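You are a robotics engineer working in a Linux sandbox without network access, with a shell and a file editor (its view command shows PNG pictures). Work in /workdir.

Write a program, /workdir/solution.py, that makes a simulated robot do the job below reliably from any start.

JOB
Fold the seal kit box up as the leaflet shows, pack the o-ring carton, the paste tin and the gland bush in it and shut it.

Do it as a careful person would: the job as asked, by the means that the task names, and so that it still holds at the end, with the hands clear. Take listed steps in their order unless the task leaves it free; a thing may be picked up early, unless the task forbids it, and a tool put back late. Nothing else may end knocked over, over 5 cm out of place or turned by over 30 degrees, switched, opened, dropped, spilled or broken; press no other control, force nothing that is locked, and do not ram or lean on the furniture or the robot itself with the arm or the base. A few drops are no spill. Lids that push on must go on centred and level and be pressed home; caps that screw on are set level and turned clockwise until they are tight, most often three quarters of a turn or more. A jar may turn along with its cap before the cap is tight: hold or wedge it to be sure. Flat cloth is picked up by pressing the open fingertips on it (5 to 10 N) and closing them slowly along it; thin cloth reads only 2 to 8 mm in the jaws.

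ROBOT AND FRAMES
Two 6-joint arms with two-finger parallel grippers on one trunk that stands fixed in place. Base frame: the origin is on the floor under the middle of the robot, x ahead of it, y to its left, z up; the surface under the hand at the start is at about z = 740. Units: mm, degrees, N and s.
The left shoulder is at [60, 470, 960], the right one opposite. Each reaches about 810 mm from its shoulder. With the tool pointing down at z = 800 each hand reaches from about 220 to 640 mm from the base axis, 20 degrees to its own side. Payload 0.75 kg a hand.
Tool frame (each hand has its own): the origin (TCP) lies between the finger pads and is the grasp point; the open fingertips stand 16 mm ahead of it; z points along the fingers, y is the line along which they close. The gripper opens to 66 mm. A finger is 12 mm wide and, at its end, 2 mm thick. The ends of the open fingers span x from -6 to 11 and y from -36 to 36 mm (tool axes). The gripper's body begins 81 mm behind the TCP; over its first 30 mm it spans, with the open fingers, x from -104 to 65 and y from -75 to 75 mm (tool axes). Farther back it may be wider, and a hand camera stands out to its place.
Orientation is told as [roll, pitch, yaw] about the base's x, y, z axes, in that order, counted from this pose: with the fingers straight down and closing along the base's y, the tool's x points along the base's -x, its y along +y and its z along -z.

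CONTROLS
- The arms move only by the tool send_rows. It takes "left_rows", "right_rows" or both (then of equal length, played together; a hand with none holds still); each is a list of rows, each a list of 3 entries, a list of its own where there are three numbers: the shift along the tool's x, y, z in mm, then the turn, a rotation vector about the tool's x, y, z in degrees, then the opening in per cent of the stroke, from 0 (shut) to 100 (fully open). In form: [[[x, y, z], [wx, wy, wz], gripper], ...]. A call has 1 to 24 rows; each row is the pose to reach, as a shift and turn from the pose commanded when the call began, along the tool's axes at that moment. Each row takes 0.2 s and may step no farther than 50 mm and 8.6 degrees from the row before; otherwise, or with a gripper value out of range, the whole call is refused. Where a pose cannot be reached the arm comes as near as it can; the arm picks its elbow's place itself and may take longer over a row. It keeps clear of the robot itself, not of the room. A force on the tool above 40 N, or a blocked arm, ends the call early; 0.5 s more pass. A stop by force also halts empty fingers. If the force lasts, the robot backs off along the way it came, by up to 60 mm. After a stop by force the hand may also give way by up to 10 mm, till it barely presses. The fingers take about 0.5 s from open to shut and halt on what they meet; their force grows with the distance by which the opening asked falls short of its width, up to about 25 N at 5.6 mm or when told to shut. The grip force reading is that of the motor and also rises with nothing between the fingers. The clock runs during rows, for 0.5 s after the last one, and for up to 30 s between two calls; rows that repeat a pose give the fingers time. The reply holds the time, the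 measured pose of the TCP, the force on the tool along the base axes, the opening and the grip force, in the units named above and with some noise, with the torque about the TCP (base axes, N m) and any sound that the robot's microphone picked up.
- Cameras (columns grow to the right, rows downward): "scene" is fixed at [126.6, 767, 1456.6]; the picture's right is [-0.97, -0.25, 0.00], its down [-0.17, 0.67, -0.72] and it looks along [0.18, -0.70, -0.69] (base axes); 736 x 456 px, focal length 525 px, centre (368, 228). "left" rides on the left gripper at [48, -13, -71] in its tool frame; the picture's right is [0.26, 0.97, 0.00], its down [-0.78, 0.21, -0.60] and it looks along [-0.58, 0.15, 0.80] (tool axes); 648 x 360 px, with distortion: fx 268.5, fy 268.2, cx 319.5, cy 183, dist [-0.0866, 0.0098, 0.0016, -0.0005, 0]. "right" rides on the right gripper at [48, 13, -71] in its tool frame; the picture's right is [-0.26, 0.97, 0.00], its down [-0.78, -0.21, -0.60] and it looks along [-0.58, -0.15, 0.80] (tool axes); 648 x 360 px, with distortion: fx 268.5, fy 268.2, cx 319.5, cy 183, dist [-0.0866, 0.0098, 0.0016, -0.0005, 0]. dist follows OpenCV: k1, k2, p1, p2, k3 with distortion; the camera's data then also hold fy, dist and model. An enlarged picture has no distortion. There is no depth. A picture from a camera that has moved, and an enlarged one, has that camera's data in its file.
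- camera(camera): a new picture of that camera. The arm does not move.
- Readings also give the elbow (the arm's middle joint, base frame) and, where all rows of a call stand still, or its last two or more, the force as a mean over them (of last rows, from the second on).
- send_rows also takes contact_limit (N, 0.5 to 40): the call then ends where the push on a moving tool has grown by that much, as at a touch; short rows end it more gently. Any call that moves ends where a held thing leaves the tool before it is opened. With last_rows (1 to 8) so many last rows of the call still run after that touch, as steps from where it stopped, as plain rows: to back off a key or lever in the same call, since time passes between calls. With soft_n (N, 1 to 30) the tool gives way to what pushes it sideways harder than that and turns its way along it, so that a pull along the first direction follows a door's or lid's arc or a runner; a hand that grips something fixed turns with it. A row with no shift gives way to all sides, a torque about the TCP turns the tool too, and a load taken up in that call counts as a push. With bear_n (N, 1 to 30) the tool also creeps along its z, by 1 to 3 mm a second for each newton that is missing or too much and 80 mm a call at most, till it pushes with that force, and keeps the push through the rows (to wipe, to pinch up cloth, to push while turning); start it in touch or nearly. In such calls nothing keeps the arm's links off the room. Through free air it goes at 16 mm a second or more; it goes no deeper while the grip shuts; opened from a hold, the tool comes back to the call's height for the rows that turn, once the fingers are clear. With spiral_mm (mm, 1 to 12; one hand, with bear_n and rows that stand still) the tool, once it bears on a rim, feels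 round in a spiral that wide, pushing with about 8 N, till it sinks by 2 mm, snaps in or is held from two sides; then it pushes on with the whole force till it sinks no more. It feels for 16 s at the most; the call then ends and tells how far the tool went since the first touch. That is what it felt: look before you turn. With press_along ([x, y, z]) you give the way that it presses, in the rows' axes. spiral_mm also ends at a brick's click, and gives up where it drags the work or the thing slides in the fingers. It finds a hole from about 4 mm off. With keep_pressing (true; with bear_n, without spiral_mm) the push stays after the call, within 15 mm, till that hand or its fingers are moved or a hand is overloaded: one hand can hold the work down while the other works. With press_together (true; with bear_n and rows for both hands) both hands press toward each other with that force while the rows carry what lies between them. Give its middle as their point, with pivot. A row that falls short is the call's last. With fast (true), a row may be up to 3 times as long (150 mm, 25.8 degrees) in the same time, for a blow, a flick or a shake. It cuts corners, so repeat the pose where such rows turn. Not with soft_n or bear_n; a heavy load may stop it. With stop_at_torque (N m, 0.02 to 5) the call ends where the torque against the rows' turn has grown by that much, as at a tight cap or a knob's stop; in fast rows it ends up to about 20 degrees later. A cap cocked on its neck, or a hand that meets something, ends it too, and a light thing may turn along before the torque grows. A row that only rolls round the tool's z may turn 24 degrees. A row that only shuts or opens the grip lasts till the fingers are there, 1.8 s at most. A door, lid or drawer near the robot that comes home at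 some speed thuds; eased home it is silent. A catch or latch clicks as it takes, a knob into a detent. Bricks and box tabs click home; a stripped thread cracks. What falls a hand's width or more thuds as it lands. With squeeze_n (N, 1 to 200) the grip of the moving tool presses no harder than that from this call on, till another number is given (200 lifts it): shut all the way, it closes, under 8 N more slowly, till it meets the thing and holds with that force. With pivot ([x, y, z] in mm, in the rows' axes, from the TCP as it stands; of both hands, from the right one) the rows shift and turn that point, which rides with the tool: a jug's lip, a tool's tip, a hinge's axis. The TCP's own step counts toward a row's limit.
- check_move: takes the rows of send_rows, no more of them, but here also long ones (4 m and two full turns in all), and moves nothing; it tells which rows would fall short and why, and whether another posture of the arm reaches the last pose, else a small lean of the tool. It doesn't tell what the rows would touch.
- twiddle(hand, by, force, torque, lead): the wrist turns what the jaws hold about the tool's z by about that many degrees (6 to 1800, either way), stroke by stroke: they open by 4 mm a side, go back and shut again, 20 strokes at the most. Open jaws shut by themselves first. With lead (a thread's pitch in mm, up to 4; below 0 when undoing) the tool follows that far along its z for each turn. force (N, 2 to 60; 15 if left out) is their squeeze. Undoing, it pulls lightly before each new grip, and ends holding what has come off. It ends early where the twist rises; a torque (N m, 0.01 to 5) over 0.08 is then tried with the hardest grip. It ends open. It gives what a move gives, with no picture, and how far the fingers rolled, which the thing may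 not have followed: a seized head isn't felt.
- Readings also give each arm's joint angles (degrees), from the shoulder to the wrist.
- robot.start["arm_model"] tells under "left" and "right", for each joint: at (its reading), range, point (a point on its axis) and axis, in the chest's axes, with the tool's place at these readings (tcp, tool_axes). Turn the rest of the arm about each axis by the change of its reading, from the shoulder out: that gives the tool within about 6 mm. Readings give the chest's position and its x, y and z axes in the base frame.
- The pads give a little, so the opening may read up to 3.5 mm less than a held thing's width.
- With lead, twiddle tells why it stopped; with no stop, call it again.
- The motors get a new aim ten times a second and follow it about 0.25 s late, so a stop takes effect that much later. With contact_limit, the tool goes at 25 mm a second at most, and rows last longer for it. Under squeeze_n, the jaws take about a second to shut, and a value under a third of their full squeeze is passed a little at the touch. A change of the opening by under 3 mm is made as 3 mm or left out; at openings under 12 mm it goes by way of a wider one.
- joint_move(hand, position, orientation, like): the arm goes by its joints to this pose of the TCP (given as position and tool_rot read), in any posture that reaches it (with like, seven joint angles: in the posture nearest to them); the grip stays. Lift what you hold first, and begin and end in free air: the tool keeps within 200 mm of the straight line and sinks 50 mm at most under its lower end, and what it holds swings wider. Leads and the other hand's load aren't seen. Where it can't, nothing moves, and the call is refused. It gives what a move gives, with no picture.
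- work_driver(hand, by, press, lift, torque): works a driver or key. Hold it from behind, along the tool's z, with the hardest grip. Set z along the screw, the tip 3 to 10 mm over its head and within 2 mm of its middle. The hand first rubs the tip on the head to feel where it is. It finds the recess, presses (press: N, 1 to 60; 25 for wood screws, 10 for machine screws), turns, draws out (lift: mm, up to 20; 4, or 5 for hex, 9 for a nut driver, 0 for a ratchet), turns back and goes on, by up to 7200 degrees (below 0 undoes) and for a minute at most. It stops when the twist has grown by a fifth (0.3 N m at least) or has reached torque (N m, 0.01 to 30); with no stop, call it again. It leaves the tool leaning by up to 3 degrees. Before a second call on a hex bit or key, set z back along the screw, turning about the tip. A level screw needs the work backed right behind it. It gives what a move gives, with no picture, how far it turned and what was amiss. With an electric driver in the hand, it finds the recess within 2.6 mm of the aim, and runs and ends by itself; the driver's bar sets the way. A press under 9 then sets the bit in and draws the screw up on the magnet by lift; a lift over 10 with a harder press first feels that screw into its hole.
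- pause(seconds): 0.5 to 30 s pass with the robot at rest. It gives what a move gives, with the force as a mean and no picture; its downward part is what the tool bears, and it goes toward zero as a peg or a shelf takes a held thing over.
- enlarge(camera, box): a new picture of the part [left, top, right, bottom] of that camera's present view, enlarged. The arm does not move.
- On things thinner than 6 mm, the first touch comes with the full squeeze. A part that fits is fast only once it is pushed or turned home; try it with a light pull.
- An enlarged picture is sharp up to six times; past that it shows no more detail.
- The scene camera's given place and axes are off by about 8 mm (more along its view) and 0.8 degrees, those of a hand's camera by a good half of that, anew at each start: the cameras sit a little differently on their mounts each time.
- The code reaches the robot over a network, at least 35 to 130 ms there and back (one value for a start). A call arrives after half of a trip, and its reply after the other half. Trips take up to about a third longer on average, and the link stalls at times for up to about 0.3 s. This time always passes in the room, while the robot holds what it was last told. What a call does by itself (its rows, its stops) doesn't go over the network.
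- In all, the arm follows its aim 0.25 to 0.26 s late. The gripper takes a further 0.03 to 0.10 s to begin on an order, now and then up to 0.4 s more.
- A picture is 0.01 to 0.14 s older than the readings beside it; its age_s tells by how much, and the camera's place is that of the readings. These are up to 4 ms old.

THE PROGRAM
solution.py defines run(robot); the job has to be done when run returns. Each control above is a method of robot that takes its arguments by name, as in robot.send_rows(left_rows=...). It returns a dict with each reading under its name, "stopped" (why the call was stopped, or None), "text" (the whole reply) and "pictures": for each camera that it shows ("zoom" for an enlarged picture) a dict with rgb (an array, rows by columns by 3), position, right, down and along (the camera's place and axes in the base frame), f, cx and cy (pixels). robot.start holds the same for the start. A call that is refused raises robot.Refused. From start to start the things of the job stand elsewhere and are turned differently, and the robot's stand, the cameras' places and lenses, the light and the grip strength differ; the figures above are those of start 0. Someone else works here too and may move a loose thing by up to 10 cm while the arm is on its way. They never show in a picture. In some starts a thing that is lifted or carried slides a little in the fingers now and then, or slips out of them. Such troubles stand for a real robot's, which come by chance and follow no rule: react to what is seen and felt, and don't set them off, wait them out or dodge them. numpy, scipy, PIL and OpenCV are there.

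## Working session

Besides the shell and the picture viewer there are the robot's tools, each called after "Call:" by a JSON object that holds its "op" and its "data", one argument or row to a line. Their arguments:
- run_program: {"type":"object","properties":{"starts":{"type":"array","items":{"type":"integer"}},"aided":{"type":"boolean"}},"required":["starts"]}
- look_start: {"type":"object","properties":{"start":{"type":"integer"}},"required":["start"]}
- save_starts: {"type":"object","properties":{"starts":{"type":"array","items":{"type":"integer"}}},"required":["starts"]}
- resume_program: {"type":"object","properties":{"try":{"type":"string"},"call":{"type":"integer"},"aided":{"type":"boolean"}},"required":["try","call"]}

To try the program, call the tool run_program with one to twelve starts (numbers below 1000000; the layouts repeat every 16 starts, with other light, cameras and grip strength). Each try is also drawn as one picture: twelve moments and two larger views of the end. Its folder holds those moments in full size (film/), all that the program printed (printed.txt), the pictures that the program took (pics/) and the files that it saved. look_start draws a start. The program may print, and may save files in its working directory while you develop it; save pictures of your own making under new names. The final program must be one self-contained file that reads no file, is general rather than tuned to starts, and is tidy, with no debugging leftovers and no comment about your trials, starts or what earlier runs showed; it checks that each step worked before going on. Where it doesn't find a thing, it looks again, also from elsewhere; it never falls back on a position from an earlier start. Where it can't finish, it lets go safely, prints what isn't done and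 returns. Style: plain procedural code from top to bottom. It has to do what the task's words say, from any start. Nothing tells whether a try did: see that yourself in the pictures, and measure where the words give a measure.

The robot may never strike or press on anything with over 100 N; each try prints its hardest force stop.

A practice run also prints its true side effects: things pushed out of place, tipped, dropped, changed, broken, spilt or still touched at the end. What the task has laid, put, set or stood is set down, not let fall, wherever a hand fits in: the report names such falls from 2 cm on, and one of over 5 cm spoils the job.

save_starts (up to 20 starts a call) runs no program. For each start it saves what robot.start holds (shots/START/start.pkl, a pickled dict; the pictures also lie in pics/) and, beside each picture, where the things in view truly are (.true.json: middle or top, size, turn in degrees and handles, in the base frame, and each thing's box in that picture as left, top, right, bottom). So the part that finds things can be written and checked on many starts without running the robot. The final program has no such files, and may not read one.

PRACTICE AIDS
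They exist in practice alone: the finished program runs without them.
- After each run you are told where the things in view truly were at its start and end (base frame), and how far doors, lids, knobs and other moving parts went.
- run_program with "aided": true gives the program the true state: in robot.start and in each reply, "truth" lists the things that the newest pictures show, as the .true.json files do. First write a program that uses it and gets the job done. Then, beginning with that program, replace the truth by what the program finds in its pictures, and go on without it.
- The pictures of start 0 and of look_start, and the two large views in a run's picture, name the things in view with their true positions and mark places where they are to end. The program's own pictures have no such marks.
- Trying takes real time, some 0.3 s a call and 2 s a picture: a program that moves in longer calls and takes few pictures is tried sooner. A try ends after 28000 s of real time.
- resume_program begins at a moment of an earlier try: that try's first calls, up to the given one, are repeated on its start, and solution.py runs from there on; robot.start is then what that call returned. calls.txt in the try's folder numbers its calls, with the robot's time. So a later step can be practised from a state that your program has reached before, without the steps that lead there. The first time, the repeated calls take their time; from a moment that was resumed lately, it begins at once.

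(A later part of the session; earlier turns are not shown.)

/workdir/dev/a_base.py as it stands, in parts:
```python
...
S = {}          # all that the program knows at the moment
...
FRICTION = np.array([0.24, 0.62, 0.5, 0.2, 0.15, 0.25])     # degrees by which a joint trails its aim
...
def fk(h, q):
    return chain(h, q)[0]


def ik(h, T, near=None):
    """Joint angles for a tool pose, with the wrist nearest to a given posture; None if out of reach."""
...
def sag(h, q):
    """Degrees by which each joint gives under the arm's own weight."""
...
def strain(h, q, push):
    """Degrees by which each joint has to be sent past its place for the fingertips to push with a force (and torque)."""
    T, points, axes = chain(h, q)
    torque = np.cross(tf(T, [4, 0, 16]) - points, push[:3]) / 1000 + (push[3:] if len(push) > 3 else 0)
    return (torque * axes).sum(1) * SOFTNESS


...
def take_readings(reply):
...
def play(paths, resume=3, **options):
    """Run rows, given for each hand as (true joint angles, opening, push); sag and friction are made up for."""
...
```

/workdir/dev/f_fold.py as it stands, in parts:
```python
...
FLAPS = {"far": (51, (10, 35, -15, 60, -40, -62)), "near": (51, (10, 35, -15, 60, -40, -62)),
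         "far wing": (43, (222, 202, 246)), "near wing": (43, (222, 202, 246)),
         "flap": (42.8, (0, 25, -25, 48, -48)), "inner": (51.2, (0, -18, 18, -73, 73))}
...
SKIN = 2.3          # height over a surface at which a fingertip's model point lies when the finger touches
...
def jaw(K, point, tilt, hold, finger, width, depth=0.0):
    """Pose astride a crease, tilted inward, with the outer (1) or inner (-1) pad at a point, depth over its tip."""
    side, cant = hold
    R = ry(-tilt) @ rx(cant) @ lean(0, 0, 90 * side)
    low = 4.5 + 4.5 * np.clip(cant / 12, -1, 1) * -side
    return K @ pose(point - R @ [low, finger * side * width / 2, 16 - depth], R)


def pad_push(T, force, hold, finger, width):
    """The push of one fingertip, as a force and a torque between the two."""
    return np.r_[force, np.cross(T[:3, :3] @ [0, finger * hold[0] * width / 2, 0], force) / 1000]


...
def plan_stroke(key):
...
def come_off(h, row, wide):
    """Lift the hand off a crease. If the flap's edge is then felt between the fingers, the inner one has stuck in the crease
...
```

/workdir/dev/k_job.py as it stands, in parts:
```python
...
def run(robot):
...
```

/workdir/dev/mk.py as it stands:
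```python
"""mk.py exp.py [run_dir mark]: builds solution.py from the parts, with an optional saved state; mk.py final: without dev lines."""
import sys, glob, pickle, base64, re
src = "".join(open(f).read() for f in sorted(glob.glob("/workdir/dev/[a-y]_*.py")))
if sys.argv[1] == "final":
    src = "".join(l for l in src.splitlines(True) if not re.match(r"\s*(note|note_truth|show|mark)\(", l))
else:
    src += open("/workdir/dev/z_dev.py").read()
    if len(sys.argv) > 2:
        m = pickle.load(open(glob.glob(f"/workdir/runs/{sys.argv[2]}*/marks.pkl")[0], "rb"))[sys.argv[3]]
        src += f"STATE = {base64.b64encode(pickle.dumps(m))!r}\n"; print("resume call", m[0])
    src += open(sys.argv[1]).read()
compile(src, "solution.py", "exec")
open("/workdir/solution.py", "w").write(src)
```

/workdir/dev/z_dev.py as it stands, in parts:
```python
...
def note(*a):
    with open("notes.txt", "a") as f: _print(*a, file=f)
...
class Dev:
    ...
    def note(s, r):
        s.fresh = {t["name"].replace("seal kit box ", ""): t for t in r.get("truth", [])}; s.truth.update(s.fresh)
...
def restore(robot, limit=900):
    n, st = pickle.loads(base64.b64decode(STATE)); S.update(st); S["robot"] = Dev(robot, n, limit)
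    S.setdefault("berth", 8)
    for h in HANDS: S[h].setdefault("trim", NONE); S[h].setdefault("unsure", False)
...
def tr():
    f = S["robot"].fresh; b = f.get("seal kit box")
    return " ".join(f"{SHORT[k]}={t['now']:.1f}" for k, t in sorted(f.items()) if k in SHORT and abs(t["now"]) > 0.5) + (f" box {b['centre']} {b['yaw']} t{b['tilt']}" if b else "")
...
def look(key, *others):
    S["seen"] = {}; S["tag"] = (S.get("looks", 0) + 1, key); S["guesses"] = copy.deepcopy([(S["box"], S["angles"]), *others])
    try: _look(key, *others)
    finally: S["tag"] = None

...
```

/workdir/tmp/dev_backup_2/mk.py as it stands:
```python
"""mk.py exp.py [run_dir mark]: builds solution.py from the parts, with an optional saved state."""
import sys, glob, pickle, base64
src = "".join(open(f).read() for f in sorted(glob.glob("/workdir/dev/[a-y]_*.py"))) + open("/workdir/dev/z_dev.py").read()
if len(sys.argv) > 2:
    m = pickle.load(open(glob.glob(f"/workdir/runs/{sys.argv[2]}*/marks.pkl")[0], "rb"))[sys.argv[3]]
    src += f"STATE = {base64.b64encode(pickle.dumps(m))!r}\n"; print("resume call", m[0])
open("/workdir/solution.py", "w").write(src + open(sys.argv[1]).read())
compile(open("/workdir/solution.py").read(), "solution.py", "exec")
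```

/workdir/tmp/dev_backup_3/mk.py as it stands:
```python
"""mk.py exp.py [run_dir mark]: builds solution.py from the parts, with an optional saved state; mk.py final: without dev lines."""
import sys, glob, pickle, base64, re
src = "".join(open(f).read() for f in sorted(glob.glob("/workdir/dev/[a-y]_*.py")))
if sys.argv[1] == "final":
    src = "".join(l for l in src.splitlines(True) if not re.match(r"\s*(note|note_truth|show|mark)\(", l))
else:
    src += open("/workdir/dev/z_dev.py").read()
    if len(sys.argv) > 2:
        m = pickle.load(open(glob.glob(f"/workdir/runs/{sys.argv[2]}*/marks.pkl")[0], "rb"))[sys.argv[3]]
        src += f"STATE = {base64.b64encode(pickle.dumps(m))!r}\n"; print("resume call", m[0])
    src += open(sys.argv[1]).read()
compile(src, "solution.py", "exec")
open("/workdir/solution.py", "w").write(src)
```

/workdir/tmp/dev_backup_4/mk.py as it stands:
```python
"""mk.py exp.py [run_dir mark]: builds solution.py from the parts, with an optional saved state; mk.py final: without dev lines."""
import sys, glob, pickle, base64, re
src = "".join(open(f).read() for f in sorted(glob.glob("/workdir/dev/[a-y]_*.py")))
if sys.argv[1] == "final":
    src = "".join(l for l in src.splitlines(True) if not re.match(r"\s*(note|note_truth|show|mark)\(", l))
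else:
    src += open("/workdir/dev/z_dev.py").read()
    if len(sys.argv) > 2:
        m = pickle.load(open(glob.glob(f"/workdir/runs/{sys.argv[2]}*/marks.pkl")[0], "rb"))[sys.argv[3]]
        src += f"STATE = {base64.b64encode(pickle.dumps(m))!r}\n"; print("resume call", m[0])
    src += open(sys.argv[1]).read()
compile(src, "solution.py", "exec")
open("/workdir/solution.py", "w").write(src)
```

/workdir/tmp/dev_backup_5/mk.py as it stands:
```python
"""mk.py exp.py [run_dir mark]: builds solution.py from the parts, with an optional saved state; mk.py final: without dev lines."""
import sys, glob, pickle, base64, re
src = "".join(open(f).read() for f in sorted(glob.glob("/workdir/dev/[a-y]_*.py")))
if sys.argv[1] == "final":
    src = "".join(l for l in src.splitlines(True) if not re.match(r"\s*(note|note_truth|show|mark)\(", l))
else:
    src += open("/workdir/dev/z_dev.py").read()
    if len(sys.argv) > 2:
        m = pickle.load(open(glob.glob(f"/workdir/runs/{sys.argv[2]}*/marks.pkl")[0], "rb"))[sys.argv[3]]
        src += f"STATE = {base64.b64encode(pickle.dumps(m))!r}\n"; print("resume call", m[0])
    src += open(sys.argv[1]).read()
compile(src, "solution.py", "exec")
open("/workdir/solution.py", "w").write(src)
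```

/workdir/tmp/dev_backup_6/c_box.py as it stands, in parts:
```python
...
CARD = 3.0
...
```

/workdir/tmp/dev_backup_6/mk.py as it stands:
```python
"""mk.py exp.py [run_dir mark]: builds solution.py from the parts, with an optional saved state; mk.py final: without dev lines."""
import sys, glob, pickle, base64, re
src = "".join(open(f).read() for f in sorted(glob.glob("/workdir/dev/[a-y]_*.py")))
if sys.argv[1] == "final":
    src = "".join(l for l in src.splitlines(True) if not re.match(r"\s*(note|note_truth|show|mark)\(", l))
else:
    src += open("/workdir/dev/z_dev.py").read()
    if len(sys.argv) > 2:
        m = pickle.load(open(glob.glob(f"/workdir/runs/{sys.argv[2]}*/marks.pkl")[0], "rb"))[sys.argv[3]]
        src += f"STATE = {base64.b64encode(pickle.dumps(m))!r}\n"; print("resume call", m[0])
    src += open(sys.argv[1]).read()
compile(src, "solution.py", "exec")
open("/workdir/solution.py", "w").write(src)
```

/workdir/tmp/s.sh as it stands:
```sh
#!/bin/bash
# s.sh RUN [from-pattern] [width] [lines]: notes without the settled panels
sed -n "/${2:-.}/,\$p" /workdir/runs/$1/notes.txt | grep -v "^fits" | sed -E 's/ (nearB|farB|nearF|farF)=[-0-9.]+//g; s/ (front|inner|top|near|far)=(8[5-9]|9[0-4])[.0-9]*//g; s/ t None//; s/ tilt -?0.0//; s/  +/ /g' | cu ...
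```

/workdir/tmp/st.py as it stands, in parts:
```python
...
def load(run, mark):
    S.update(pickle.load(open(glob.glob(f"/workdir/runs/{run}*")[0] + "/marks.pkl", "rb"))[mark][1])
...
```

```bash
cd /workdir && ls runs | tail -18; tmp/s.sh 075_start117 "MARK pack_all" 190 36; echo; tmp/s.sh 075_start113 "MARK pack_all" 190 26
```

```text
071_start137
071_start98
072_start120
073_start120
074_start120
075_start112
075_start113
075_start115
075_start117
075_start122
075_start124
075_start130
075_start132
075_start135
075_start136
075_start139
075_start143
076_start139
MARK pack_all call 758
#763 hold r at [ 1.3 -79.2 56.5] err [ 1.3 -1.6 -2.7] F [ 1.7 1.1 11.9] w 0.0 | back=36.9 flap=76.7 box [355.0, 60.0, 742.0] 9.0 t0
#767 lid0 l at [ 2.1 230.5 95.1] err [ 2.1 -0.4 0.4] F [-0.4 1.6 -4.2] w 0.0 | nearW=87.9 lid=-1.0 flap=76.7 farW=81.6 box [355.0, 59.0, 742.0] 9.0 t0
#768 lid1 l at [ 3.7 175.1 151.3] err [ 3.7 -0.7 1.7] F [-0.4 1.4 -4.7] w 0.0 | nearW=87.9 lid=1.4 flap=76.7 farW=81.6 box [355.0, 59.0, 742.0] 9.0 t0
#769 lid2 l at [ 5.2 80.1 175.9] err [ 5.2 -0.1 -1. ] F [-3.5 4.9 -0.3] w 0.0 | nearW=87.9 lid=5.4 flap=76.7 farW=81.6 box [355.0, 59.0, 742.0] 9.0 t0
#770 lid3 l at [ 3.7 25.6 160.5] err [ 3.7 2.4 -2. ] F [-3.6 6.5 0.8] w 0.0 | nearW=87.9 lid=27.7 flap=76.7 farW=81.6 box [355.0, 59.0, 742.0] 9.0 t1
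#771 lid4 l at [ 4.7 -26.7 155.9] err [ 4.7 -7.5 30.2] F [-10.3 18.9 24.9] w 0.0 | nearW=87.9 lid=40.7 flap=76.7 farW=78.3 box [356.0, 57.0, 757.0] 9.0 t11
#773 before r at [ 2.9 -83.3 125.2] err [ 2.9 -5.5 -2.3] F [-6.6 -7.2 0. ] w 0.0 | back=90.7 nearW=87.9 lid=40.7 flap=96.3 farW=77.8 box [362.0, 27.0, 741.0] 9.0 t0
#774 tucked r at [ 4.4 -60.3 109.2] err [ 4.4 -4.2 0.6] F [-6.1 -6. 2.3] w 0.0 | nearW=87.9 lid=40.7 flap=127.5 farW=77.8 box [362.0, 27.0, 741.0] 9.0 t0
#775 down l at [ 11.8 -38.3 136.7] err [11.8 -7.9 29.6] F [-5.2 14. 23.1] w 0.0 | nearW=87.9 lid=40.9 flap=119.7 farW=77.2 box [370.0, 15.0, 741.0] 9.0 t0
#775 down r at [ 3.2 -65. 84. ] err [ 3.2 -2.8 0.4] F [ 2.1 -0.6 1.8] w 0.0 | nearW=87.9 lid=40.9 flap=119.7 farW=77.2 box [370.0, 15.0, 741.0] 9.0 t0
#776 down l at [ 15.4 -47.4 136.1] err [ 15.4 -11.2 43.1] F [-7.5 18.4 30.6] w 0.0 | nearW=87.9 lid=40.9 flap=123.6 farW=76.9 box [375.0, 7.0, 741.0] 8.0 t0
#776 down r at [ 4.5 -67.5 67.8] err [ 4.5 -2.6 2. ] F [1.7 0.3 3. ] w 0.0 | nearW=87.9 lid=40.9 flap=123.6 farW=76.9 box [375.0, 7.0, 741.0] 8.0 t0
stopped: stopped in row 4 (left hand): the force on the tool passed its limit at 40 N (the readings are from after the stop); the commanded pose is now the measured one
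#777 down l at [ 17.8 -52.5 136.9] err [0. 0. 0.] F [ 1.1 -1.8 1.4] w 0.0 | nearW=87.9 lid=40.6 flap=126.3 farW=77.1 box [379.0, 1.0, 741.0] 8.0 t0
#777 down r at [ 5.1 -70.8 64.4] err [0. 0. 0.] F [ 0.4 -0.5 -1.6] w 0.0 | nearW=87.9 lid=40.6 flap=126.3 farW=77.1 box [379.0, 1.0, 741.0] 8.0 t0
#778 free l at [ 18. -52.2 137.2] err [0.2 0.3 0.4] F [ 1.7 -0.5 2.6] w 0.0 | nearW=87.9 lid=40.3 flap=80.0 farW=77.1 box [379.0, 1.0, 741.0] 8.0 t0
stopped: stopped in row 14 (left hand): the force on the tool passed its limit at 40 N (the readings are from after the stop); the commanded pose is now the measured one
#779 home2 l at [ 23.1 -58.7 137. ] err [0. 0. 0.] F [ 2.3 -1.9 3.7] w 0.0 | nearW=87.9 lid=40.6 flap=78.5 farW=76.8 box [385.0, -5.0, 741.0] 8.0 t0
#780 off l at [ 21. -38.7 168.5] err [-0. -0.6 3.3] F [ 4.8 -7.1 -2.5] w 0.0 | nearW=87.9 lid=31.0 flap=77.3 farW=76.8 box [385.0, -6.0, 741.0] 8.0 t0
catch up right True 0.7 0.4
catch up left True 6.7 1.2
look 35 lid call 796 clear 0.76 box [378.3 -6.7 740. ] 7.8 back=46 lid=17 flap=82 nearW=87 farW=80 || OFF 0.9 -0.8 0.2 flap:82/77 farW:80/77
#801 hold r at [ 0.5 -76.9 57.4] err [ 0.5 0.7 -1.8] F [ 0.4 2.6 13.6] w 0.8 | back=43.8 box [385.0, -7.0, 741.0] 8.0 t0
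#806 lid0 l at [ 3.7 186.2 147.7] err [ 3.7 -0.4 5.2] F [ 0.8 0.7 -4.9] w 0.0 | nearW=87.9 lid=19.9 flap=77.2 farW=76.8 box [385.0, -7.0, 741.0] 8.0 t0
#807 lid1 l at [ 4.3 142.5 168.2] err [4.3 0.1 3. ] F [-4.2 4.5 -0.2] w 0.0 | nearW=87.9 lid=21.4 flap=77.2 farW=76.8 box [385.0, -7.0, 741.0] 8.0 t0
#808 lid2 l at [ 2.7 43.2 174. ] err [ 2.7 -0.7 3.4] F [-3.5 6.6 -0.7] w 0.0 | nearW=87.9 lid=29.3 flap=77.2 farW=76.8 box [385.0, -7.0, 741.0] 8.0 t0
#809 lid3 l at [ 3.3 24. 165.8] err [3.3 0.8 3.3] F [-3.9 6.9 1. ] w 0.0 | nearW=87.9 lid=32.1 flap=77.2 farW=76.8 box [385.0, -7.0, 741.0] 8.0 t0
#810 lid4 l at [ 4.5 -26.7 156.8] err [ 4.5 -7.5 31.1] F [-8.9 16.8 19.6] w 0.0 | nearW=87.9 lid=40.9 flap=77.2 farW=76.6 box [385.0, -8.0, 756.0] 8.0 t11
#812 before r at [ 3.3 -79.7 123.5] err [ 3.3 -3.2 -0.6] F [-6.9 -5.2 1.3] w 1.0 | back=90.6 nearW=87.9 lid=40.9 flap=89.6 farW=76.4 box [391.0, -35.0, 741.0] 9.0 t0
#813 tucked r at [ 2.7 -58.9 108.7] err [ 2.7 -2.8 0.1] F [-6.9 -7. 1.5] w 0.0 | nearW=87.9 lid=40.8 flap=123.4 farW=76.4 box [391.0, -35.0, 741.0] 9.0 t0
#814 down l at [ 11.4 -37.6 141.6] err [11.4 -7.2 34.5] F [-4.8 14.2 18.6] w 0.0 | nearW=87.9 lid=41.0 flap=113.3 farW=76.1 box [398.0, -47.0, 741.0] 9.0 t0
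#814 down r at [ 2.7 -63.9 84.6] err [ 2.7 -1.7 0.9] F [1.9 0.5 3. ] w 0.0 | nearW=87.9 lid=41.0 flap=113.3 farW=76.1 box [398.0, -47.0, 741.0] 9.0 t0
#815 down l at [ 14.8 -47.1 141.1] err [ 14.8 -10.9 48. ] F [-6.4 17.3 24.8] w 0.0 | nearW=87.9 lid=41.1 flap=118.4 farW=76.0 box [403.0, -55.0, 741.0] 8.0 t0
#815 down r at [ 3.4 -66.2 67.3] err [ 3.4 -1.3 1.4] F [1.2 0.2 3.3] w 0.0 | nearW=87.9 lid=41.1 flap=118.4 farW=76.0 box [403.0, -55.0, 741.0] 8.0 t0
#816 down l at [ 17.5 -54.4 140.6] err [ 17.5 -14. 62.2] F [-9. 20.1 31. ] w 0.0 | nearW=87.9 lid=41.1 flap=120.4 farW=76.0 box [406.0, -63.0, 741.0] 8.0 t0

MARK pack_all call 592
#596 hold r at [ -2.5 -80.6 55.2] err [-2.5 -3. -4. ] F [ 0.7 -1.2 15.5] w 0.0 | back=37.2 flap=75.8 box [339.0, 98.0, 741.0] 8.0 t0
#599 lid0 l at [ -1.1 231.8 95.8] err [-1.1 1.3 0.4] F [-0.6 0.5 -4.6] w 0.0 | nearW=87.1 lid=-0.7 flap=75.8 farW=88.2 box [339.0, 98.0, 741.0] 8.0 t0
#600 lid1 l at [ 3. 177.3 151.6] err [3. 1.5 2. ] F [-0.6 -0.4 -4.1] w 0.0 | nearW=87.1 lid=1.4 flap=75.8 farW=88.2 box [339.0, 98.0, 741.0] 8.0 t0
#601 lid2 l at [ 2.2 81.4 176.9] err [ 2.2 1.2 -0.1] F [-3.5 4.8 -0.1] w 0.0 | nearW=87.1 lid=5.4 flap=75.8 farW=88.2 box [339.0, 98.0, 742.0] 8.0 t0
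#602 lid3 l at [ 3. 27.2 160. ] err [ 3. 4. -2.5] F [-3.2 6.3 0.1] w 0.0 | nearW=87.1 lid=28.0 flap=75.8 farW=88.2 box [339.0, 98.0, 742.0] 8.0 t0
#603 lid4 l at [ 2.3 -15.1 122.8] err [ 2.3 4.1 -2.9] F [-4.1 4.8 2.4] w 0.0 | nearW=87.7 lid=54.0 flap=75.8 farW=88.2 box [339.0, 98.0, 742.0] 8.0 t0
#605 before r at [ -0.1 -78.8 128.3] err [-0.1 -0.9 0.4] F [-4.9 -5.8 1.6] w 0.0 | nearW=87.7 lid=54.2 flap=75.8 farW=88.2 box [339.0, 98.0, 741.0] 8.0 t0
#606 tucked r at [ 1.8 -58.5 109. ] err [ 1.8 -2.5 0.4] F [-6.3 -7.6 2.1] w 0.0 | nearW=87.7 lid=54.5 flap=106.7 farW=88.2 box [339.0, 98.0, 741.0] 8.0 t0
#607 down l at [ 2.7 -27.3 104.7] err [ 2.7 3.1 -2.4] F [-2.4 5.7 3.6] w 0.0 | nearW=87.8 lid=65.5 flap=107.7 farW=88.2 box [339.0, 98.0, 741.0] 8.0 t0
#607 down r at [ 1.8 -66.2 84.2] err [ 1.8 -4.1 0.6] F [1.5 0.2 2. ] w 0.0 | nearW=87.8 lid=65.5 flap=107.7 farW=88.2 box [339.0, 98.0, 741.0] 8.0 t0
#608 down l at [ 2.6 -33.5 90.2] err [ 2.6 2.7 -2.8] F [-3.2 5.2 3.1] w 0.0 | nearW=87.8 lid=73.2 flap=108.7 farW=88.2 box [339.0, 98.0, 741.0] 8.0 t0
#608 down r at [ 2.7 -69.2 65.4] err [ 2.7 -4.3 -0.5] F [1.4 0.2 2.6] w 0.0 | nearW=87.8 lid=73.2 flap=108.7 farW=88.2 box [339.0, 98.0, 741.0] 8.0 t0
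#609 down l at [ 2.5 -36.8 76.7] err [ 2.5 3.5 -1.6] F [-3.1 5.4 3.2] w 0.2 | nearW=87.9 lid=80.9 flap=99.9 farW=88.2 box [339.0, 98.0, 741.0] 8.0 t0
#609 down r at [ 1.9 -73.6 59.8] err [ 1.9 -4.5 -1. ] F [-0.5 -2.7 1.8] w 0.0 | nearW=87.9 lid=80.9 flap=99.9 farW=88.2 box [339.0, 98.0, 741.0] 8.0 t0
#610 free l at [ 2.4 -37.1 76.3] err [ 2.4 3.2 -2. ] F [-2.9 4.6 3.1] w 0.0 | nearW=87.9 lid=81.5 flap=94.6 farW=88.2 box [339.0, 98.0, 741.0] 8.0 t0
#611 home2 l at [ 1.7 -40.9 55.4] err [ 1.7 2.1 -1.4] F [-2.3 5.9 1.7] w 0.2 | nearW=87.9 lid=90.2 flap=90.0 farW=88.2 box [339.0, 98.0, 741.0] 8.0 t0
#612 home5 l at [ -0. -39.3 52.9] err [-0. 3.7 -3.9] F [ 0.7 -0.8 2.7] w 0.2 | nearW=88.0 lid=92.9 flap=87.1 farW=88.2 box [339.0, 98.0, 741.0] 8.0 t0
#613 home9 l at [ -0.9 -38. 50.4] err [-0.9 5. -6.4] F [1.9 0. 7.8] w 0.2 | nearW=88.0 lid=94.2 flap=85.6 farW=88.2 box [339.0, 98.0, 741.0] 8.0 t0
#614 home14 l at [ -0.8 -38. 50.2] err [-0.8 5. -6.6] F [ 2. -1.3 12.7] w 0.2 | nearW=88.0 lid=94.3 flap=85.6 farW=88.2 box [339.0, 98.0, 741.0] 8.0 t0
#615 home19 l at [ -0.8 -37.6 49.9] err [-0.8 5.4 -6.9] F [ 1. 0.8 17.1] w 0.2 | nearW=88.0 lid=94.7 flap=85.1 farW=88.2 box [339.0, 98.0, 741.0] 8.0 t0
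#616 home24 l at [ -0.9 -37.5 49.9] err [-0.9 5.5 -6.9] F [ 1. 2.5 22. ] w 0.2 | nearW=88.0 lid=94.9 flap=84.9 farW=88.2 box [339.0, 98.0, 741.0] 8.0 t0
#617 held l at [ -1. -37.6 49.8] err [-1. 5.4 -7. ] F [ 2.6 2.4 22.7] w 0.2 | nearW=88.0 lid=94.8 flap=84.9 farW=88.1 box [338.0, 98.0, 741.0] 8.0 t0
#618 off l at [ 0.3 -27. 87.4] err [ 0.3 1.2 -1.2] F [ 3. -6.5 -2.3] w 0.0 | nearW=88.0 lid=93.8 flap=85.9 farW=88.1 box [338.0, 98.0, 741.0] 8.0 t0
look 29 lid call 623 clear 0.82 box [333.5 100.8 740. ] 7.8 back=113 lid=68 flap=75 nearW=83 farW=86 || OFF 0.7 3.9 0.8 back:113/88 lid:68/94 flap:75/86 nearW:83/88
shut? [np.float32(0.010510112), np.float32(0.020609837)] back=87.6 nearW=88.0 lid=93.8 flap=85.9 farW=88.1 box [338.0, 98.0, 741.0] 8.0 t0
```

```bash
cd /workdir && cat dev/d_see.py
```

```text
# ---------------------------------------------------------------- pictures

def take_picture(h, points=None):
    """A picture from a hand's camera; with points, the part of it that shows them, enlarged."""
    if points is None:
        return as_view(h, S["robot"].camera(camera=h)["pictures"][h])
    lens = S[h]["lens"]
    pixels = project(lens, camera_pose({"hand": h, "q": S[h]["q"]}), points)
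    size = np.array(lens["size"])
    half = size * np.clip(((np.ptp(pixels, axis=0) + 16) / size).max(), 0.3, 0.7) / 2
    middle = np.clip((pixels.min(0) + pixels.max(0)) / 2, half, size - half)
    return as_view(h, S["robot"].enlarge(camera=h, box=[int(v) for v in (*(middle - half), *(middle + half))])["pictures"]["zoom"])


def given_pose(picture):
    U, _, Vt = np.linalg.svd(np.column_stack([picture["right"], picture["down"], picture["along"]]))
    return pose(picture["position"], U @ Vt)


def as_view(h, picture):
    """A picture with the posture in which it was taken, and with the part of it that the fingers leave free."""
    view = dict(picture, hand=h, q=ik(h, S[h]["base"] @ given_pose(picture) @ inv(S[h]["seat"])))
    hidden = np.zeros(view["rgb"].shape[:2], np.uint8)
    for finger in fingers(S[h]["width"]):
        outline = project(view, delta(S[h]["mount"]) @ S[h]["seat"], finger[2]).clip(-9999, 9999)
        cv2.fillConvexPoly(hidden, cv2.convexHull(outline.astype(np.int32)), 1)
    view["free"] = hidden == 0
    return view


def camera_pose(view):
    arm = S[view["hand"]]
    return fk(view["hand"], view["q"] + arm["offset"]) @ delta(arm["mount"]) @ arm["seat"]


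def project(view, camera, points):
    """Pixels at which a camera with the view's lens sees points."""
    P = tf(inv(camera), points)
    x, y = (P[..., i] / np.maximum(P[..., 2], 1.0) for i in (0, 1))
    k1, k2, p1, p2 = view.get("dist", np.zeros(4))[:4]
    r2 = np.minimum(x * x + y * y, 4)
    g = 1 + k1 * r2 + k2 * r2 * r2
    return np.stack([view["f"] * (x * g + 2 * p1 * x * y + p2 * (r2 + 2 * x * x)) + view["cx"] - 0.5,
                     view.get("fy", view["f"]) * (y * g + 2 * p2 * x * y + p1 * (r2 + 2 * y * y)) + view["cy"] - 0.5], -1)


def sample(image, pixels):
    """An image's values at pixels; zero outside it."""
    flat = pixels.reshape(-1, pixels.shape[-2], 2).astype(np.float32)
    return cv2.remap(image.astype(np.float32), flat, None, cv2.INTER_LINEAR).reshape(pixels.shape[:-1] + image.shape[2:])


def balanced(view):
    """The picture's colours with the bench made a neutral grey of 1."""
    rgb = cv2.GaussianBlur(view["rgb"].astype(np.float32), (0, 0), 0.7) + 4
    pixels = rgb[view["free"]][::7]
    grey = pixels[pixels[:, 2] > 0.72 * pixels[:, 0]]
    return rgb / np.median(grey if len(grey) > 200 else pixels, 0)


def brownness(view):
    """Near 1 on card, near 0 on the bench."""
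    rgb = balanced(view)
    warm = (rgb[..., 0] - rgb[..., 2]) / (rgb[..., 0] + 0.1)
    return np.clip(warm / 0.35, 0, 1)


def viewing_pose(h, point, distance, R):
    """Tool pose at which the free part of the hand's picture shows a point."""
    seat = S[h]["seat"]
    return pose(point - R @ tf(seat, distance * unit([0, -0.28, 1])), R)


def view_from(h, point, distance, ways):
    """Take a hand to the first free one of some poses from which its camera sees a point."""
    for swing, tilt, roll in ways:
        qs = postures(h, [viewing_pose(h, point, distance, lean(homeward(h, point) + swing, tilt, roll))], 66, surroundings(h))
        if qs:
            go(h, qs[0], 100)
            return True
    return False


# ---------------------------------------------------------------- the flat blank, and the arms' errors

def rim_points(step):
    """Points along the panels' outlines: the panel, the point, the outward normal, and how far off the next panel lies."""
    found = []
    outlines = {k: np.array(p[3], np.float32) for k, p in PANELS.items()}
    slots = [("floor", np.array([(u, -78.5), (u, -74), (u + 36.8, -74), (u + 36.8, -78.5)])) for u in (-66, 29.2)]
    for i, (key, outline) in enumerate([*outlines.items(), *slots]):
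        for a, b in zip(outline, np.roll(outline, -1, 0)):
            n = int(np.linalg.norm(b - a) / step)
            out = unit([b[1] - a[1], a[0] - b[0]])
            for p in a + (b - a) * (np.arange(n)[:, None] + 0.5) / max(n, 1):
                off = [d for d in (0.6, 2, 4, 6) if any(cv2.pointPolygonTest(o, (p + d * out).tolist(), False) > 0 for o in outlines.values())]
                found.append((key, [*p, CARD], [*out, 0], min(off, default=99) if i < len(PANELS) else 99))
    return [np.array(column) for column in zip(*found)]


RIM = rim_points(4.0)
AHEAD = pose([0, 0, 200])
REACHES = (30, 20, 12, 8, 5, 3, 3)      # pixels within which an edge is sought, round by round


def match_box(view, box, angles, within, turn):
    """The box's rough pose near a given one: where its outline best covers the brown in a picture laid flat on the bench."""
    cell, half, camera = 6.0, 62 + within // 6, camera_pose(view)
    ticks, middle, eye = cell * np.arange(-half, half + 1), np.r_[box[:2, 3], TABLE], camera[:3, 3]
    ground = middle + np.dstack([*np.meshgrid(ticks, ticks), np.zeros((len(ticks),) * 2)])
    brown = sample((brownness(view) - 0.45) * view["free"], project(view, camera, ground))
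    best = []
    for yaw in range(-turn, turn + 1, 3):
        poses, shape = panel_poses(pose(box[:3, 3], rz(yaw) @ box[:3, :3]), angles), np.zeros((125, 125), np.float32)
        for key, panel in PANELS.items():
            rays = tf(poses[key], np.insert(panel[3], 2, 0, 1)) - eye
            corners = eye + rays * (TABLE - eye[2]) / np.minimum(rays[:, 2:], -20) - middle
            cv2.fillPoly(shape, [np.round((corners[:, :2] / cell + 62) * 8).astype(np.int32)], 1, shift=3)
        _, score, _, at = cv2.minMaxLoc(cv2.matchTemplate(brown, 2 * shape - cv2.dilate(shape, np.ones((9, 9))), cv2.TM_CCORR))
        best.append((score, pose([*ticks[np.array(at) + 62], 0]) @ poses[None]))
    return max(best, key=lambda b: b[0])[1]


def past_platform(view, points):
    """Which points the camera sees clear of the robot's platform."""
    eye = camera_pose(view)[:3, 3]
    share = np.clip((840 - points[:, 2]) / (eye[2] - points[:, 2]), 0, 1)
    return points[:, 0] + share * (eye[0] - points[:, 0]) > 185


def fit_blank(view, blank, reaches=REACHES):
    """From the flat blank's outline: the share of it that fits, the pose of a point ahead of the camera, and that pose's weight."""
    start, x = inv(blank) @ camera_pose(view) @ AHEAD, np.zeros(6)
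    usable = (RIM[3] > 6) & past_platform(view, tf(blank, RIM[1])) & (tf(blank, RIM[1])[:, 0] > (240 if reaches[0] > 10 else 200))
    points, normals = RIM[1][usable], RIM[2][usable]
    points = points - np.outer(((tf(start, -AHEAD[:3, 3]) - points) * normals).sum(1) > 0, UP) * CARD / 2
    warm = np.maximum(balanced(view) @ [1, 0, -1], 0)

    def pixels(x, points):
        return project(view, start @ delta(x) @ inv(AHEAD), points)

    for reach in reaches:
        p = pixels(x, points)
        n = (pixels(x, points + np.cross(UP, normals)) - p) @ [[0, 1], [-1, 0]]
        n /= np.linalg.norm(n, axis=1)[:, None] + 1e-9
        shifts = np.arange(-reach - 1, reach + 1.1, 0.5)
        lines = p[:, None] + n[:, None] * shifts[:, None]
        profile, free = sample(warm, lines), sample(view["free"], lines) > 0.99
        drop = (profile[:, :-4] - profile[:, 4:]) * free[:, :-4] * free[:, 4:] / (profile.max(1)[:, None] + 0.12)
        shift, strength = best_shift(drop, shifts[2:-2] - 0.15, reach)
        seen = free[:, len(shifts) // 2]
        good = seen & (strength > 0.12)
        targets = (p + n * shift[:, None])[good]
        x, weight, miss = refine(lambda y: ((pixels(y, points[good]) - targets) * n[good]).sum(1) * 3 / reach, x, np.repeat([20.0, 6.0], 3), 0.6)
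    return (np.abs(miss) < 1).sum() / max(seen.sum(), 60), start @ delta(x), weight


def best_shift(strengths, shifts, reach):
    """For each line across an edge: where it is strongest, near ones preferred, and how strong."""
    j = (strengths * np.exp(-0.5 * (shifts / reach) ** 2)).argmax(1).clip(1, len(shifts) - 2)
    a, b, c = (strengths[np.arange(len(j)), j + k] for k in (-1, 0, 1))
    return shifts[j] + (shifts[1] - shifts[0]) * np.clip(0.5 * (a - c) / np.minimum(a - 2 * b + c, -1e-6), -1, 1), b


def refine(misses, x, spread, scatter, rounds=3):
    """Least squares that pays little heed to misses beyond the scatter; x is taken to lie within its spread of zero."""
    for _ in range(rounds):
        miss = misses(x)
        J = np.column_stack([(misses(x + e) - miss) / 0.01 for e in 0.01 * np.eye(len(x))])
        w = 1 / (1 + (miss / scatter) ** 2)
        weight = J.T @ (J * w[:, None]) + np.diag(spread ** -2.0)
        x = x - np.linalg.solve(weight, J.T @ (miss * w) + x / spread ** 2)
    return x, weight, misses(x)


def set_errors(h, errors):
    """Take an arm's joint readings, its camera's mount and its own mount to be off by so much."""
    arm, shoulder = S[h], pose([60, -470 * SIDE[h], 960])
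    base = shoulder @ delta(np.r_[errors[12:], 0]) @ inv(shoulder)
    arm.update(aim=arm["aim"] + errors[:6] - arm["offset"], told=base @ inv(arm["base"]) @ arm["told"],
               offset=errors[:6], mount=errors[6:12], base=base)


def solve_errors(fits):
    """Find the arms' errors and the blank's pose that explain the pictures best; tell how many pictures of each hand agree."""
    blank = S["box"]
    roots = [np.linalg.cholesky(np.linalg.inv(np.linalg.inv(w) + np.diag(np.repeat([0.3, 0.06], 3) ** 2))).T for _, _, w in fits]

    def misses(x):
        set_errors("left", x[:17])
        set_errors("right", x[17:34])
        S["box"] = blank @ pose([*x[34:36], 0], rz(x[36]))
        errors = [inv(S["box"] @ seen) @ camera_pose(view) @ AHEAD for view, seen, _ in fits]
        return np.concatenate([root @ np.r_[E[:3, 3], vr(E[:3, :3])] for root, E in zip(roots, errors)])

    x, spread = np.zeros(37), np.r_[np.tile(np.repeat([3.0, 6.0, 0.5, 2.0, 0.25], [6, 3, 3, 3, 2]), 2), 100, 100, 30]
    for scatter in (100, 10, 2):
        x, _, miss = refine(misses, x, spread, scatter, 2)
    worst = np.abs(miss).reshape(-1, 6).max(1)
    note("errors", x.round(2), worst.round(1))
    return min(sum(w < 6 and view["hand"] == h for (view, _, _), w in zip(fits, worst)) for h in HANDS)


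def varied_postures(h, count):
    """Postures, as unlike each other as can be, from which a hand's camera sees the blank."""
    rng, things, found = np.random.default_rng(1), surroundings(h), []
    for _ in range(900):
        point = tf(S["box"], rng.uniform([20, -120, 0], [100, 150 if h == "left" else -30, 0]))
        R = lean(homeward(h, point) + rng.uniform(-120, 120), rng.uniform(0, 45), rng.uniform(-150, 150))
        T = viewing_pose(h, point, rng.uniform(230, 320), R)
        if len(found) < 80 and unit(tf(T, S[h]["seat"][:3, 3]) - point)[2] > 0.68:
            found += [q for q in postures(h, [T], 66, things) or [] if joint_room(h, q) > 8 and abs(q[3]) < 100]
    chosen = found[:1]
    for _ in range(min(count, len(found)) - 1):
        chosen.append(max(found, key=lambda q: min(np.linalg.norm((q - c) * [2, 2, 2, 1, 1.5, 0.7]) for c in chosen)))
    return sorted(chosen, key=lambda q: q[5])


def calibrate(views):
    for first in (0, 2, 4):
        fits = []
        for view in [as_view(view["hand"], view) for view in views]:
            guesses = [S["box"], match_box(view, S["box"], S["angles"], 48, 9)] if first == 0 else [S["box"]]
            share, seen, weight = max((fit_blank(view, guess, REACHES[first:]) for guess in guesses), key=lambda fit: fit[0])
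            fits += [(view, seen, weight)] if share > 0.6 else []
        agreed = solve_errors(fits) if fits else 0
    return agreed >= 6


def find_blank():
    """Find the flat blank, and learn from many views of it where the hands and their cameras truly are."""
    for spot in ((380, 130), (330, 250), (420, 20), (300, 100)):
        park("right")
        view_from("left", np.r_[spot, TABLE], 380, [(0, -10, 0), (0, 0, 0), (0, 10, 0)])
        views = [take_picture("left")]
        share, seen, _ = fit_blank(views[0], match_box(views[0], S["box"], S["angles"], 210, 60))
        if share < 0.6:
            continue
        T = camera_pose(views[0]) @ AHEAD @ inv(seen)
        S["box"] = pose([*T[:2, 3], TABLE], rz(yaw_of(T)))
        for h in HANDS:
            park(OTHER[h])
            for q in varied_postures(h, 9):
                go(h, q, 100)
                views.append(take_picture(h))
        if calibrate(views):
            return
    raise Failed("the flat box was not found")


# ---------------------------------------------------------------- the things on the bench

def ramp(value, low, high):
    return np.clip((value - low) / (high - low), 0, 1)


def shade(name, view):
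    """How much each pixel has the colour of a thing."""
    rgb = balanced(view)
    green, blue = rgb[..., 1] / rgb[..., 0], rgb[..., 2] / rgb[..., 0]
    if name == "o-ring carton":
        return ramp(blue, 1.1, 1.45)
    if name == "paste tin":
        return ramp(green - blue, 0.22, 0.42) * ramp(green, 0.72, 0.82)
    if name == "gland bush":
        ground = cv2.medianBlur((200 * green).clip(0, 255).astype(np.uint8), 61) / 200
        return ramp(green - (ground - 0.02).clip(0.76, 0.86), 0, -0.12) * ramp(green - blue, 0.06, 0.16)
    if name == "oil tank":
        return np.maximum(ramp(green, 0.65, 0.5), shade("paste tin", view) / 2)
    return ramp(rgb[..., 2], 1.1, 1.55)


def upright_rim(size, wall, square=False):
    """Points round the top of a can or a carton, the outward normals there, and how far its wall goes down."""
    if square:
        normals = np.repeat([[1, 0, 0], [0, 1, 0], [-1, 0, 0], [0, -1, 0]], 6, 0)
        flat = normals + np.cross(UP, normals) * np.tile(np.linspace(-0.85, 0.85, 6), 4)[:, None]
    else:
        flat = normals = np.array([rz(a)[:, 0] for a in range(0, 360, 15)])
    return flat * size / 2 + UP * size[2], normals, wall


def leaflet_rim():
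    foot = [([0, y, 0], -UP) for y in np.linspace(-200, 200, 14)]
    sides = [([0, s * 214, z], [0, s, 0]) for s in (1, -1) for z in np.linspace(15, 170, 6)]
    return *(np.array(column) @ ry(30).T for column in zip(*foot, *sides)), 0


# For each thing: its rim, the yaws to try, the first step of the search and the area in which it stands.
LOOKS = {"o-ring carton": (upright_rim(ITEMS["o-ring carton"], 20, True), range(0, 180, 20), 6, (190, -380, 740, 120)),
         "paste tin": (upright_rim(ITEMS["paste tin"], 7), (0,), 5, (190, -380, 740, 120)),
         "gland bush": (upright_rim(ITEMS["gland bush"], 20), (0,), 4, (190, -380, 740, 120)),
         "oil tank": (upright_rim((56, 56, 89), 89), (0,), 6, (380, -480, 660, -130)),
         "leaflet": (leaflet_rim(), range(-30, 31, 4), 14, (440, -120, 760, 380))}


def seek(name, views, area=None, foot=TABLE, barred=()):
    """Where in an area a thing's outline best parts its colour from the rest, and how clearly, from 0 to 1."""
    (points, normals, wall), yaws, step, usual = LOOKS[name]
    area = usual if area is None else area
    images = [np.dstack([shade(name, view), view["free"]]) for view in views]
    xs, ys = np.arange(area[0], area[2], step), np.arange(area[1], area[3], step)
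    turn = yaws[1] - yaws[0] if len(yaws) > 1 else 0
    for margin in (0.75 * step, 0.5 * step, 0.35 * step):
        places, best = np.stack(np.meshgrid(xs, ys, [foot]), -1).reshape(-1, 1, 3), []
        allowed = np.ones(len(places), bool)
        for frames, halves, _ in barred:
            local = places[:, 0] @ frames[:, :3, :3].transpose(0, 2, 1) + frames[:, None, :3, 3]
            allowed &= ((np.abs(local) - halves[:, None])[..., :2].max(2) > 12).all(0)
        for yaw in yaws:
            P, N, total, weight = places + points @ rz(yaw).T, normals @ rz(yaw).T, 0, 0
            for view, image in zip(views, images):
                camera = camera_pose(view)
                rim = P - wall * UP * (((camera[:3, 3] - P) * N).sum(2, keepdims=True) > 0)
                inside, outside = (sample(image, project(view, camera, rim + s * margin * N)) for s in (-1, 1))
                seen = inside[..., 1] * outside[..., 1]
                total, weight = total + (seen * (inside - outside)[..., 0]).sum(1), weight + seen.sum(1)
            scores = allowed * total / (weight + 8)
            best.append((scores.max(), yaw, places[scores.argmax(), 0]))
        score, yaw, place = max(best, key=lambda b: b[0])
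        step, turn = step / 2.5, turn / 2.5
        xs, ys = (place[i] + step * np.arange(-4, 5) for i in (0, 1))
        yaws = np.unique(yaw + turn * np.arange(-3, 4))
    return pose(place, rz(yaw)), score


def survey(h, spot, distance=360):
    park(OTHER[h])
    ways = [(swing, tilt, 0) for tilt in (0, 10, 20, 30, 40) for swing in (0, 30, -30)]
    return [take_picture(h)] if view_from(h, np.r_[spot, TABLE], distance, ways) else []


def fixture_shapes(leaflet, tank):
    """The leaflet's stand, and the board with the jack's parts, each with a margin."""
    sheet = join(block([0, -214, 0], [10, 214, 307], leaflet @ pose(NONE, ry(30)), 45), block([0, -214, 0], [200, 214, 3], leaflet, 100))
    jack = join(block([-220, -350, -29], [44, 47, 8], tank, 60), block([-30, -118, 0], [30, 28, 89], tank), block([-92, -2, 0], [-68, 22, 126], tank))
    return [(sheet, 10), (jack, 8)]


def find_things():
    """Find the leaflet and the jack's parts, which are not to be touched, and the three things to pack."""
    views = []
    for more in ((("right", (590, -190)), ("right", (440, -180)), ("right", (290, -150)), ("left", (540, -40)), ("left", (600, 250))),
                 (("left", (330, -90)), ("left", (640, 60)), ("right", (480, -330)), ("right", (350, -40)))):
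        views += [view for h, spot in more for view in survey(h, spot)]
        leaflet, a = seek("leaflet", views)
        tank, b = seek("oil tank", views, foot=TABLE + 29)
        shapes = fixture_shapes(leaflet, tank)
        found = {name: seek(name, views, barred=box_shape() + ([shapes[1][0]] if b > 0.3 else [])) for name in ITEMS}
        note("things", leaflet[:2, 3], yaw_of(leaflet), a, tank[:2, 3], b, [(T[:2, 3], round(yaw_of(T)), round(c, 2)) for T, c in found.values()])
        if min(a, b, *(score for _, score in found.values())) > 0.3:
            break
    S["fixtures"] = [shape if score > 0.3 else unseen for shape, score, unseen in zip(shapes, (a, b), UNSEEN_FIXTURES)]
    S["left end"] = box_shape()[0][2][:, 1].max()
    S["items"] = {name: T for name, (T, score) in found.items() if score > 0.3}
```

```bash
cd /workdir && python3 tmp/q5.py 075_start139 419 432 | cut -c1-230; grep -n -A8 "call 419" runs/075_start139/notes.txt | cut -c1-250 | head -14; cat tmp/q5.py
```

```text
420 l 11 [265. 299. 784.] z [   5.    5. -100.] F [-0. -1.  3.] g [81, 81, 81, 81] None [ 43.  10. 138.  -6.  29. -39.]
421 l 3 [265. 300. 765.] z [   4.    5. -100.] F [ 1. -0.  2.] g [81, 81, 81] None [ 43.  14. 138.  -6.  25. -39.]
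422 l 3 [263. 298. 765.] z [   3.    5. -100.] F [-2.  4.  1.] g [81, 81, 81] None [ 43.  14. 138.  -6.  25. -39.]
423 l 3 [264. 297. 766.] z [   4.    6. -100.] F [-2.  3. -1.] g [81, 81, 81] None [ 43.  14. 138.  -6.  25. -39.]
424 l 4 [264. 298. 758.] z [   3.    6. -100.] F [-2.  3. 22.] g [81, 81, 81, 81] None [ 43.  16. 138.  -7.  23. -38.]
425 l 7 [268. 298. 758.] z [   3.    7. -100.] F [-6.  5. 21.] g [46, 46, 46, 46] None [ 42.  16. 138.  -6.  24. -39.]
426 l 14 [285. 300. 772.] z [-73.   4. -69.] F [-9.  7. 14.] g [46, 46, 46, 46] None [ 25.  38. 106.  20.  78. -73.]
427 l 4 [285. 298. 774.] z [-72.   2. -70.] F [ 7. -1. -3.] g [74, 74, 74, 74] None [ 25.  38. 106.  20.  78. -73.]
428 l 9 [274. 295. 800.] z [-35.   4. -93.] F [-1.  2. -5.] g [81, 81, 81] None [ 32.  18. 124.  13.  55. -64.]
429 l 12 [ 334.  225. 1003.] z [-12.  18. -98.] F [-1.  2. -5.] g [100, 100, 100] None [43.  9. 88. -0. 92.  3.]
431 l 7 [242. 302. 958.] z [ 27. -17. -95.] F [ 4. -3.  2.] g [100, 100, 100, 100] None [ 47. -30. 140.  -3.  50.   8.]
157:look 19 far wing call 419 t None clear 0.75 box [383.6  89.4 786.2] 2.9 tilt 34.2 near=90 far=90 nearF=90 farF=90 nearB=87 farB=88 front=90 top=90 inner=90 back=34 farW=83 || OFF 0.8 -0.7 0.5 
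158:MARK far wing call 419 t None
159-caught 42.0 of 46.5 slant -2.8 skated False back=36.3 nearB=87.6 nearF=89.6 nearW=1.5 near=90.0 farB=87.3 farW=85.5 far=89.8 box [382.0, 97.0, 790.0] 4.0 t36 [ 0.8 -2.  -0.9]
160-near wing left (-1, 0) stroke: width 39.8 True back=36.3 nearB=87.6 nearF=89.6 nearW=48.4 near=90.0 farB=87.3 farW=85.5 far=89.8 top=91.5 box [382.0, 97.0, 790.0] 4.0 t36
161-fits near wing 2 [(-131, 0.17)]
162-fits near wing 3 [(-105, 0.16), (-222, 0.14)]
163-fits near wing 3 [(-41, 0.07), (-241, 0.18)]
164-TROUBLE the box was lost from sight
165-fits floor 2 [(-56, 0.25)]
166-fits floor 3 [(-128, 0.29), (-138, 0.16)]
import pickle,sys,numpy as np
np.set_printoptions(precision=0,suppress=True,linewidth=200)
log=pickle.load(open(f"/workdir/runs/{sys.argv[1]}/log.pkl","rb"))
for r in log:
    if int(sys.argv[2])<=r["n"]<=int(sys.argv[3]): print(r["n"],r["h"][0],len(r["rows"]),r["T"][:3,3],"z",(r["T"][:3,2]*100),"F",np.array(r["F"]),"g",[round(x[2]) for x in r["rows"]][::max(1,len(r["rows"])//3)],r["stopped"], r["aim"])
```

```bash
cd /workdir && python3 - <<'E'
import pickle
log=pickle.load(open("runs/075_start139/log.pkl","rb"))
r=[r for r in log if r["n"]==427][0]
open("dev/x46.py","w").write(f'''def run(robot):
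    restore(robot, 600); take_readings(robot.start); key = "near wing"
    h, K, hold, qs = plan_stroke(key); span = FLAPS[key][0] + 3.5; wide = span + 7
    def row(tilt, width, opening, force, z=CARD + SKIN, inside=None):
        inside = np.interp(tilt, [10, 25], [3.5, 0.5]) if inside is None else inside
        T = jaw(K, [-inside, 0, z], tilt, (hold[0], hold[1] * max(tilt, 0) / 45), -1, width)
        return ik(h, T), opening / 0.66, pad_push(T, np.array([0, 0, -force]), hold, 1 if tilt < -6 else -1, width)
    S[h].update(told=np.array({r["told"].tolist()}), aim=np.array({r["aim"].tolist()}), drag=np.array({r["drag"].tolist()}))
    push = row(45, 49, 49, 6)[2]
    S[h].update(past=strain(h, S[h]["aim"], push), push=push, grip=74)
    S[h]["trim"] = S[h]["told"][:3, 3] - fk(h, S[h]["aim"] + S[h]["past"] - S[h]["offset"] - sag(h, S[h]["aim"]) + FRICTION * S[h]["drag"])[:3, 3]
    note("trim", S[h]["trim"], hold, tr())
    play({{h: [row(t, wide, wide, 6, inside=2.5) for t in (40, 40, 35, 30, 25, 20)]}})
    try:
        come_off(h, row, wide); look(key)
    except Failed as e: note("END", e)
''')
E
python3 dev/mk.py dev/x46.py 075_start139 look19
```

```text
resume call 419
```

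Call:
{"op": "resume_program", "data": {
  "try": "075_start139",
  "call": 427,
  "aided": true
}}

```text
start 139: the program ran to its end; ended at 1135 s after 28 calls; force stops 0; side effects: kit box lid is still touched; kit box left dust is still touched; picture: runs/077_start139/film.png
truly, at the start (base frame, mm): seal kit box middle [429.0, 153.0, 741.0], turned 0.0 degrees; o-ring carton middle [336.0, -106.0, 750.0], turned -105.0 degrees; seal kit box inside top [429.0, 155.0, 743.0], turned 0.0 degrees; paste tin middle [562.0, -99.0, 749.0], turned 111.0 degrees; gland bush middle [432.0, -113.0, 750.0], turned 32.0 degrees; seal kit box inner wall middle [428.0, -12.0, 741.0], turned to -0.0 degrees (shut 90.0, open 0.0); seal kit box wall top middle [428.0, 17.0, 741.0], turned to -0.0 degrees (shut 90.0, open 0.0); seal kit box left front ear middle [316.0, 46.0, 741.0], turned to -0.0 degrees (shut 90.0, open 0.0); jack ram middle [432.0, -307.0, 820.0], turned -90.0 degrees; seal kit box front wall middle [428.0, 46.0, 741.0], turned to -0.0 degrees (shut 90.0, open 0.0); seal kit box left side middle [317.0, 154.0, 741.0], turned to 0.0 degrees (shut 90.0, open 0.0); wiper ring middle [344.0, -309.0, 769.0], turned -90.0 degrees; seal kit box left back ear middle [317.0, 260.0, 741.0], turned to 0.0 degrees (shut 90.0, open 0.0); seal kit box back wall middle [429.0, 260.0, 741.0], turned to -0.0 degrees (shut 90.0, open 0.0); oil tank middle [512.0, -317.0, 808.0], turned -90.0 degrees; seal kit box right front ear middle [540.0, 45.0, 741.0], turned to -0.0 degrees (shut 90.0, open 0.0)
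truly, at the end (base frame, mm): seal kit box middle [604.0, 84.0, 1044.0], turned 31.0 degrees; o-ring carton middle [336.0, -106.0, 750.0], turned -105.0 degrees; seal kit box inside top [602.0, 85.0, 1044.0], turned 31.0 degrees; paste tin middle [562.0, -99.0, 749.0], turned 111.0 degrees; gland bush middle [432.0, -113.0, 750.0], turned 32.0 degrees; seal kit box left lid wing middle [435.0, 208.0, 971.0], turned to 15.8 degrees (shut 90.0, open 0.0); seal kit box lid middle [479.0, 234.0, 1059.0], turned to -1.8 degrees (shut 90.0, open 0.0); seal kit box lid flap middle [402.0, 290.0, 1077.0], turned to 0.4 degrees (shut 90.0, open 0.0); seal kit box left back ear middle [537.0, 141.0, 993.0], turned to 87.6 degrees (shut 90.0, open 0.0); seal kit box back wall middle [560.0, 176.0, 1039.0], turned to 43.4 degrees (shut 90.0, open 0.0); seal kit box right lid wing middle [499.0, 240.0, 1142.0], turned to 85.4 degrees (shut 90.0, open 0.0); seal kit box left side middle [548.0, 59.0, 978.0], turned to 89.9 degrees (shut 90.0, open 0.0); seal kit box right back ear middle [581.0, 168.0, 1097.0], turned to 87.2 degrees (shut 90.0, open 0.0); seal kit box right side middle [615.0, 99.0, 1132.0], turned to 89.8 degrees (shut 90.0, open 0.0); seal kit box wall top middle [581.0, -1.0, 1076.0], turned to 91.4 degrees (shut 90.0, open 0.0); seal kit box front wall middle [604.0, 1.0, 1065.0], turned to 89.4 degrees (shut 90.0, open 0.0)
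truly, parts that move: seal kit box inner wall turns from 90 (shut) to 0 (open) degrees: -0 at the start, -0 to 87.7 on the way, 87.7 at the end; seal kit box wall top turns from 90 (shut) to 0 (open) degrees: -0 at the start, -0 to 91.5 on the way, 91.4 at the end; seal kit box left front ear turns from 90 (shut) to 0 (open) degrees: -0 at the start, -0 to -0 on the way, -0 at the end; seal kit box front wall turns from 90 (shut) to 0 (open) degrees: -0 at the start, -0 to 89.4 on the way, 89.4 at the end; seal kit box left side turns from 90 (shut) to 0 (open) degrees: 0 at the start, 0 to 90 on the way, 89.9 at the end; seal kit box left back ear turns from 90 (shut) to 0 (open) degrees: 0 at the start, 0 to 87.6 on the way, 87.6 at the end; seal kit box back wall turns from 90 (shut) to 0 (open) degrees: -0 at the start, -0 to 43.4 on the way, 43.4 at the end; seal kit box right front ear turns from 90 (shut) to 0 (open) degrees: -0 at the start, -0 to -0 on the way, -0 at the end
```

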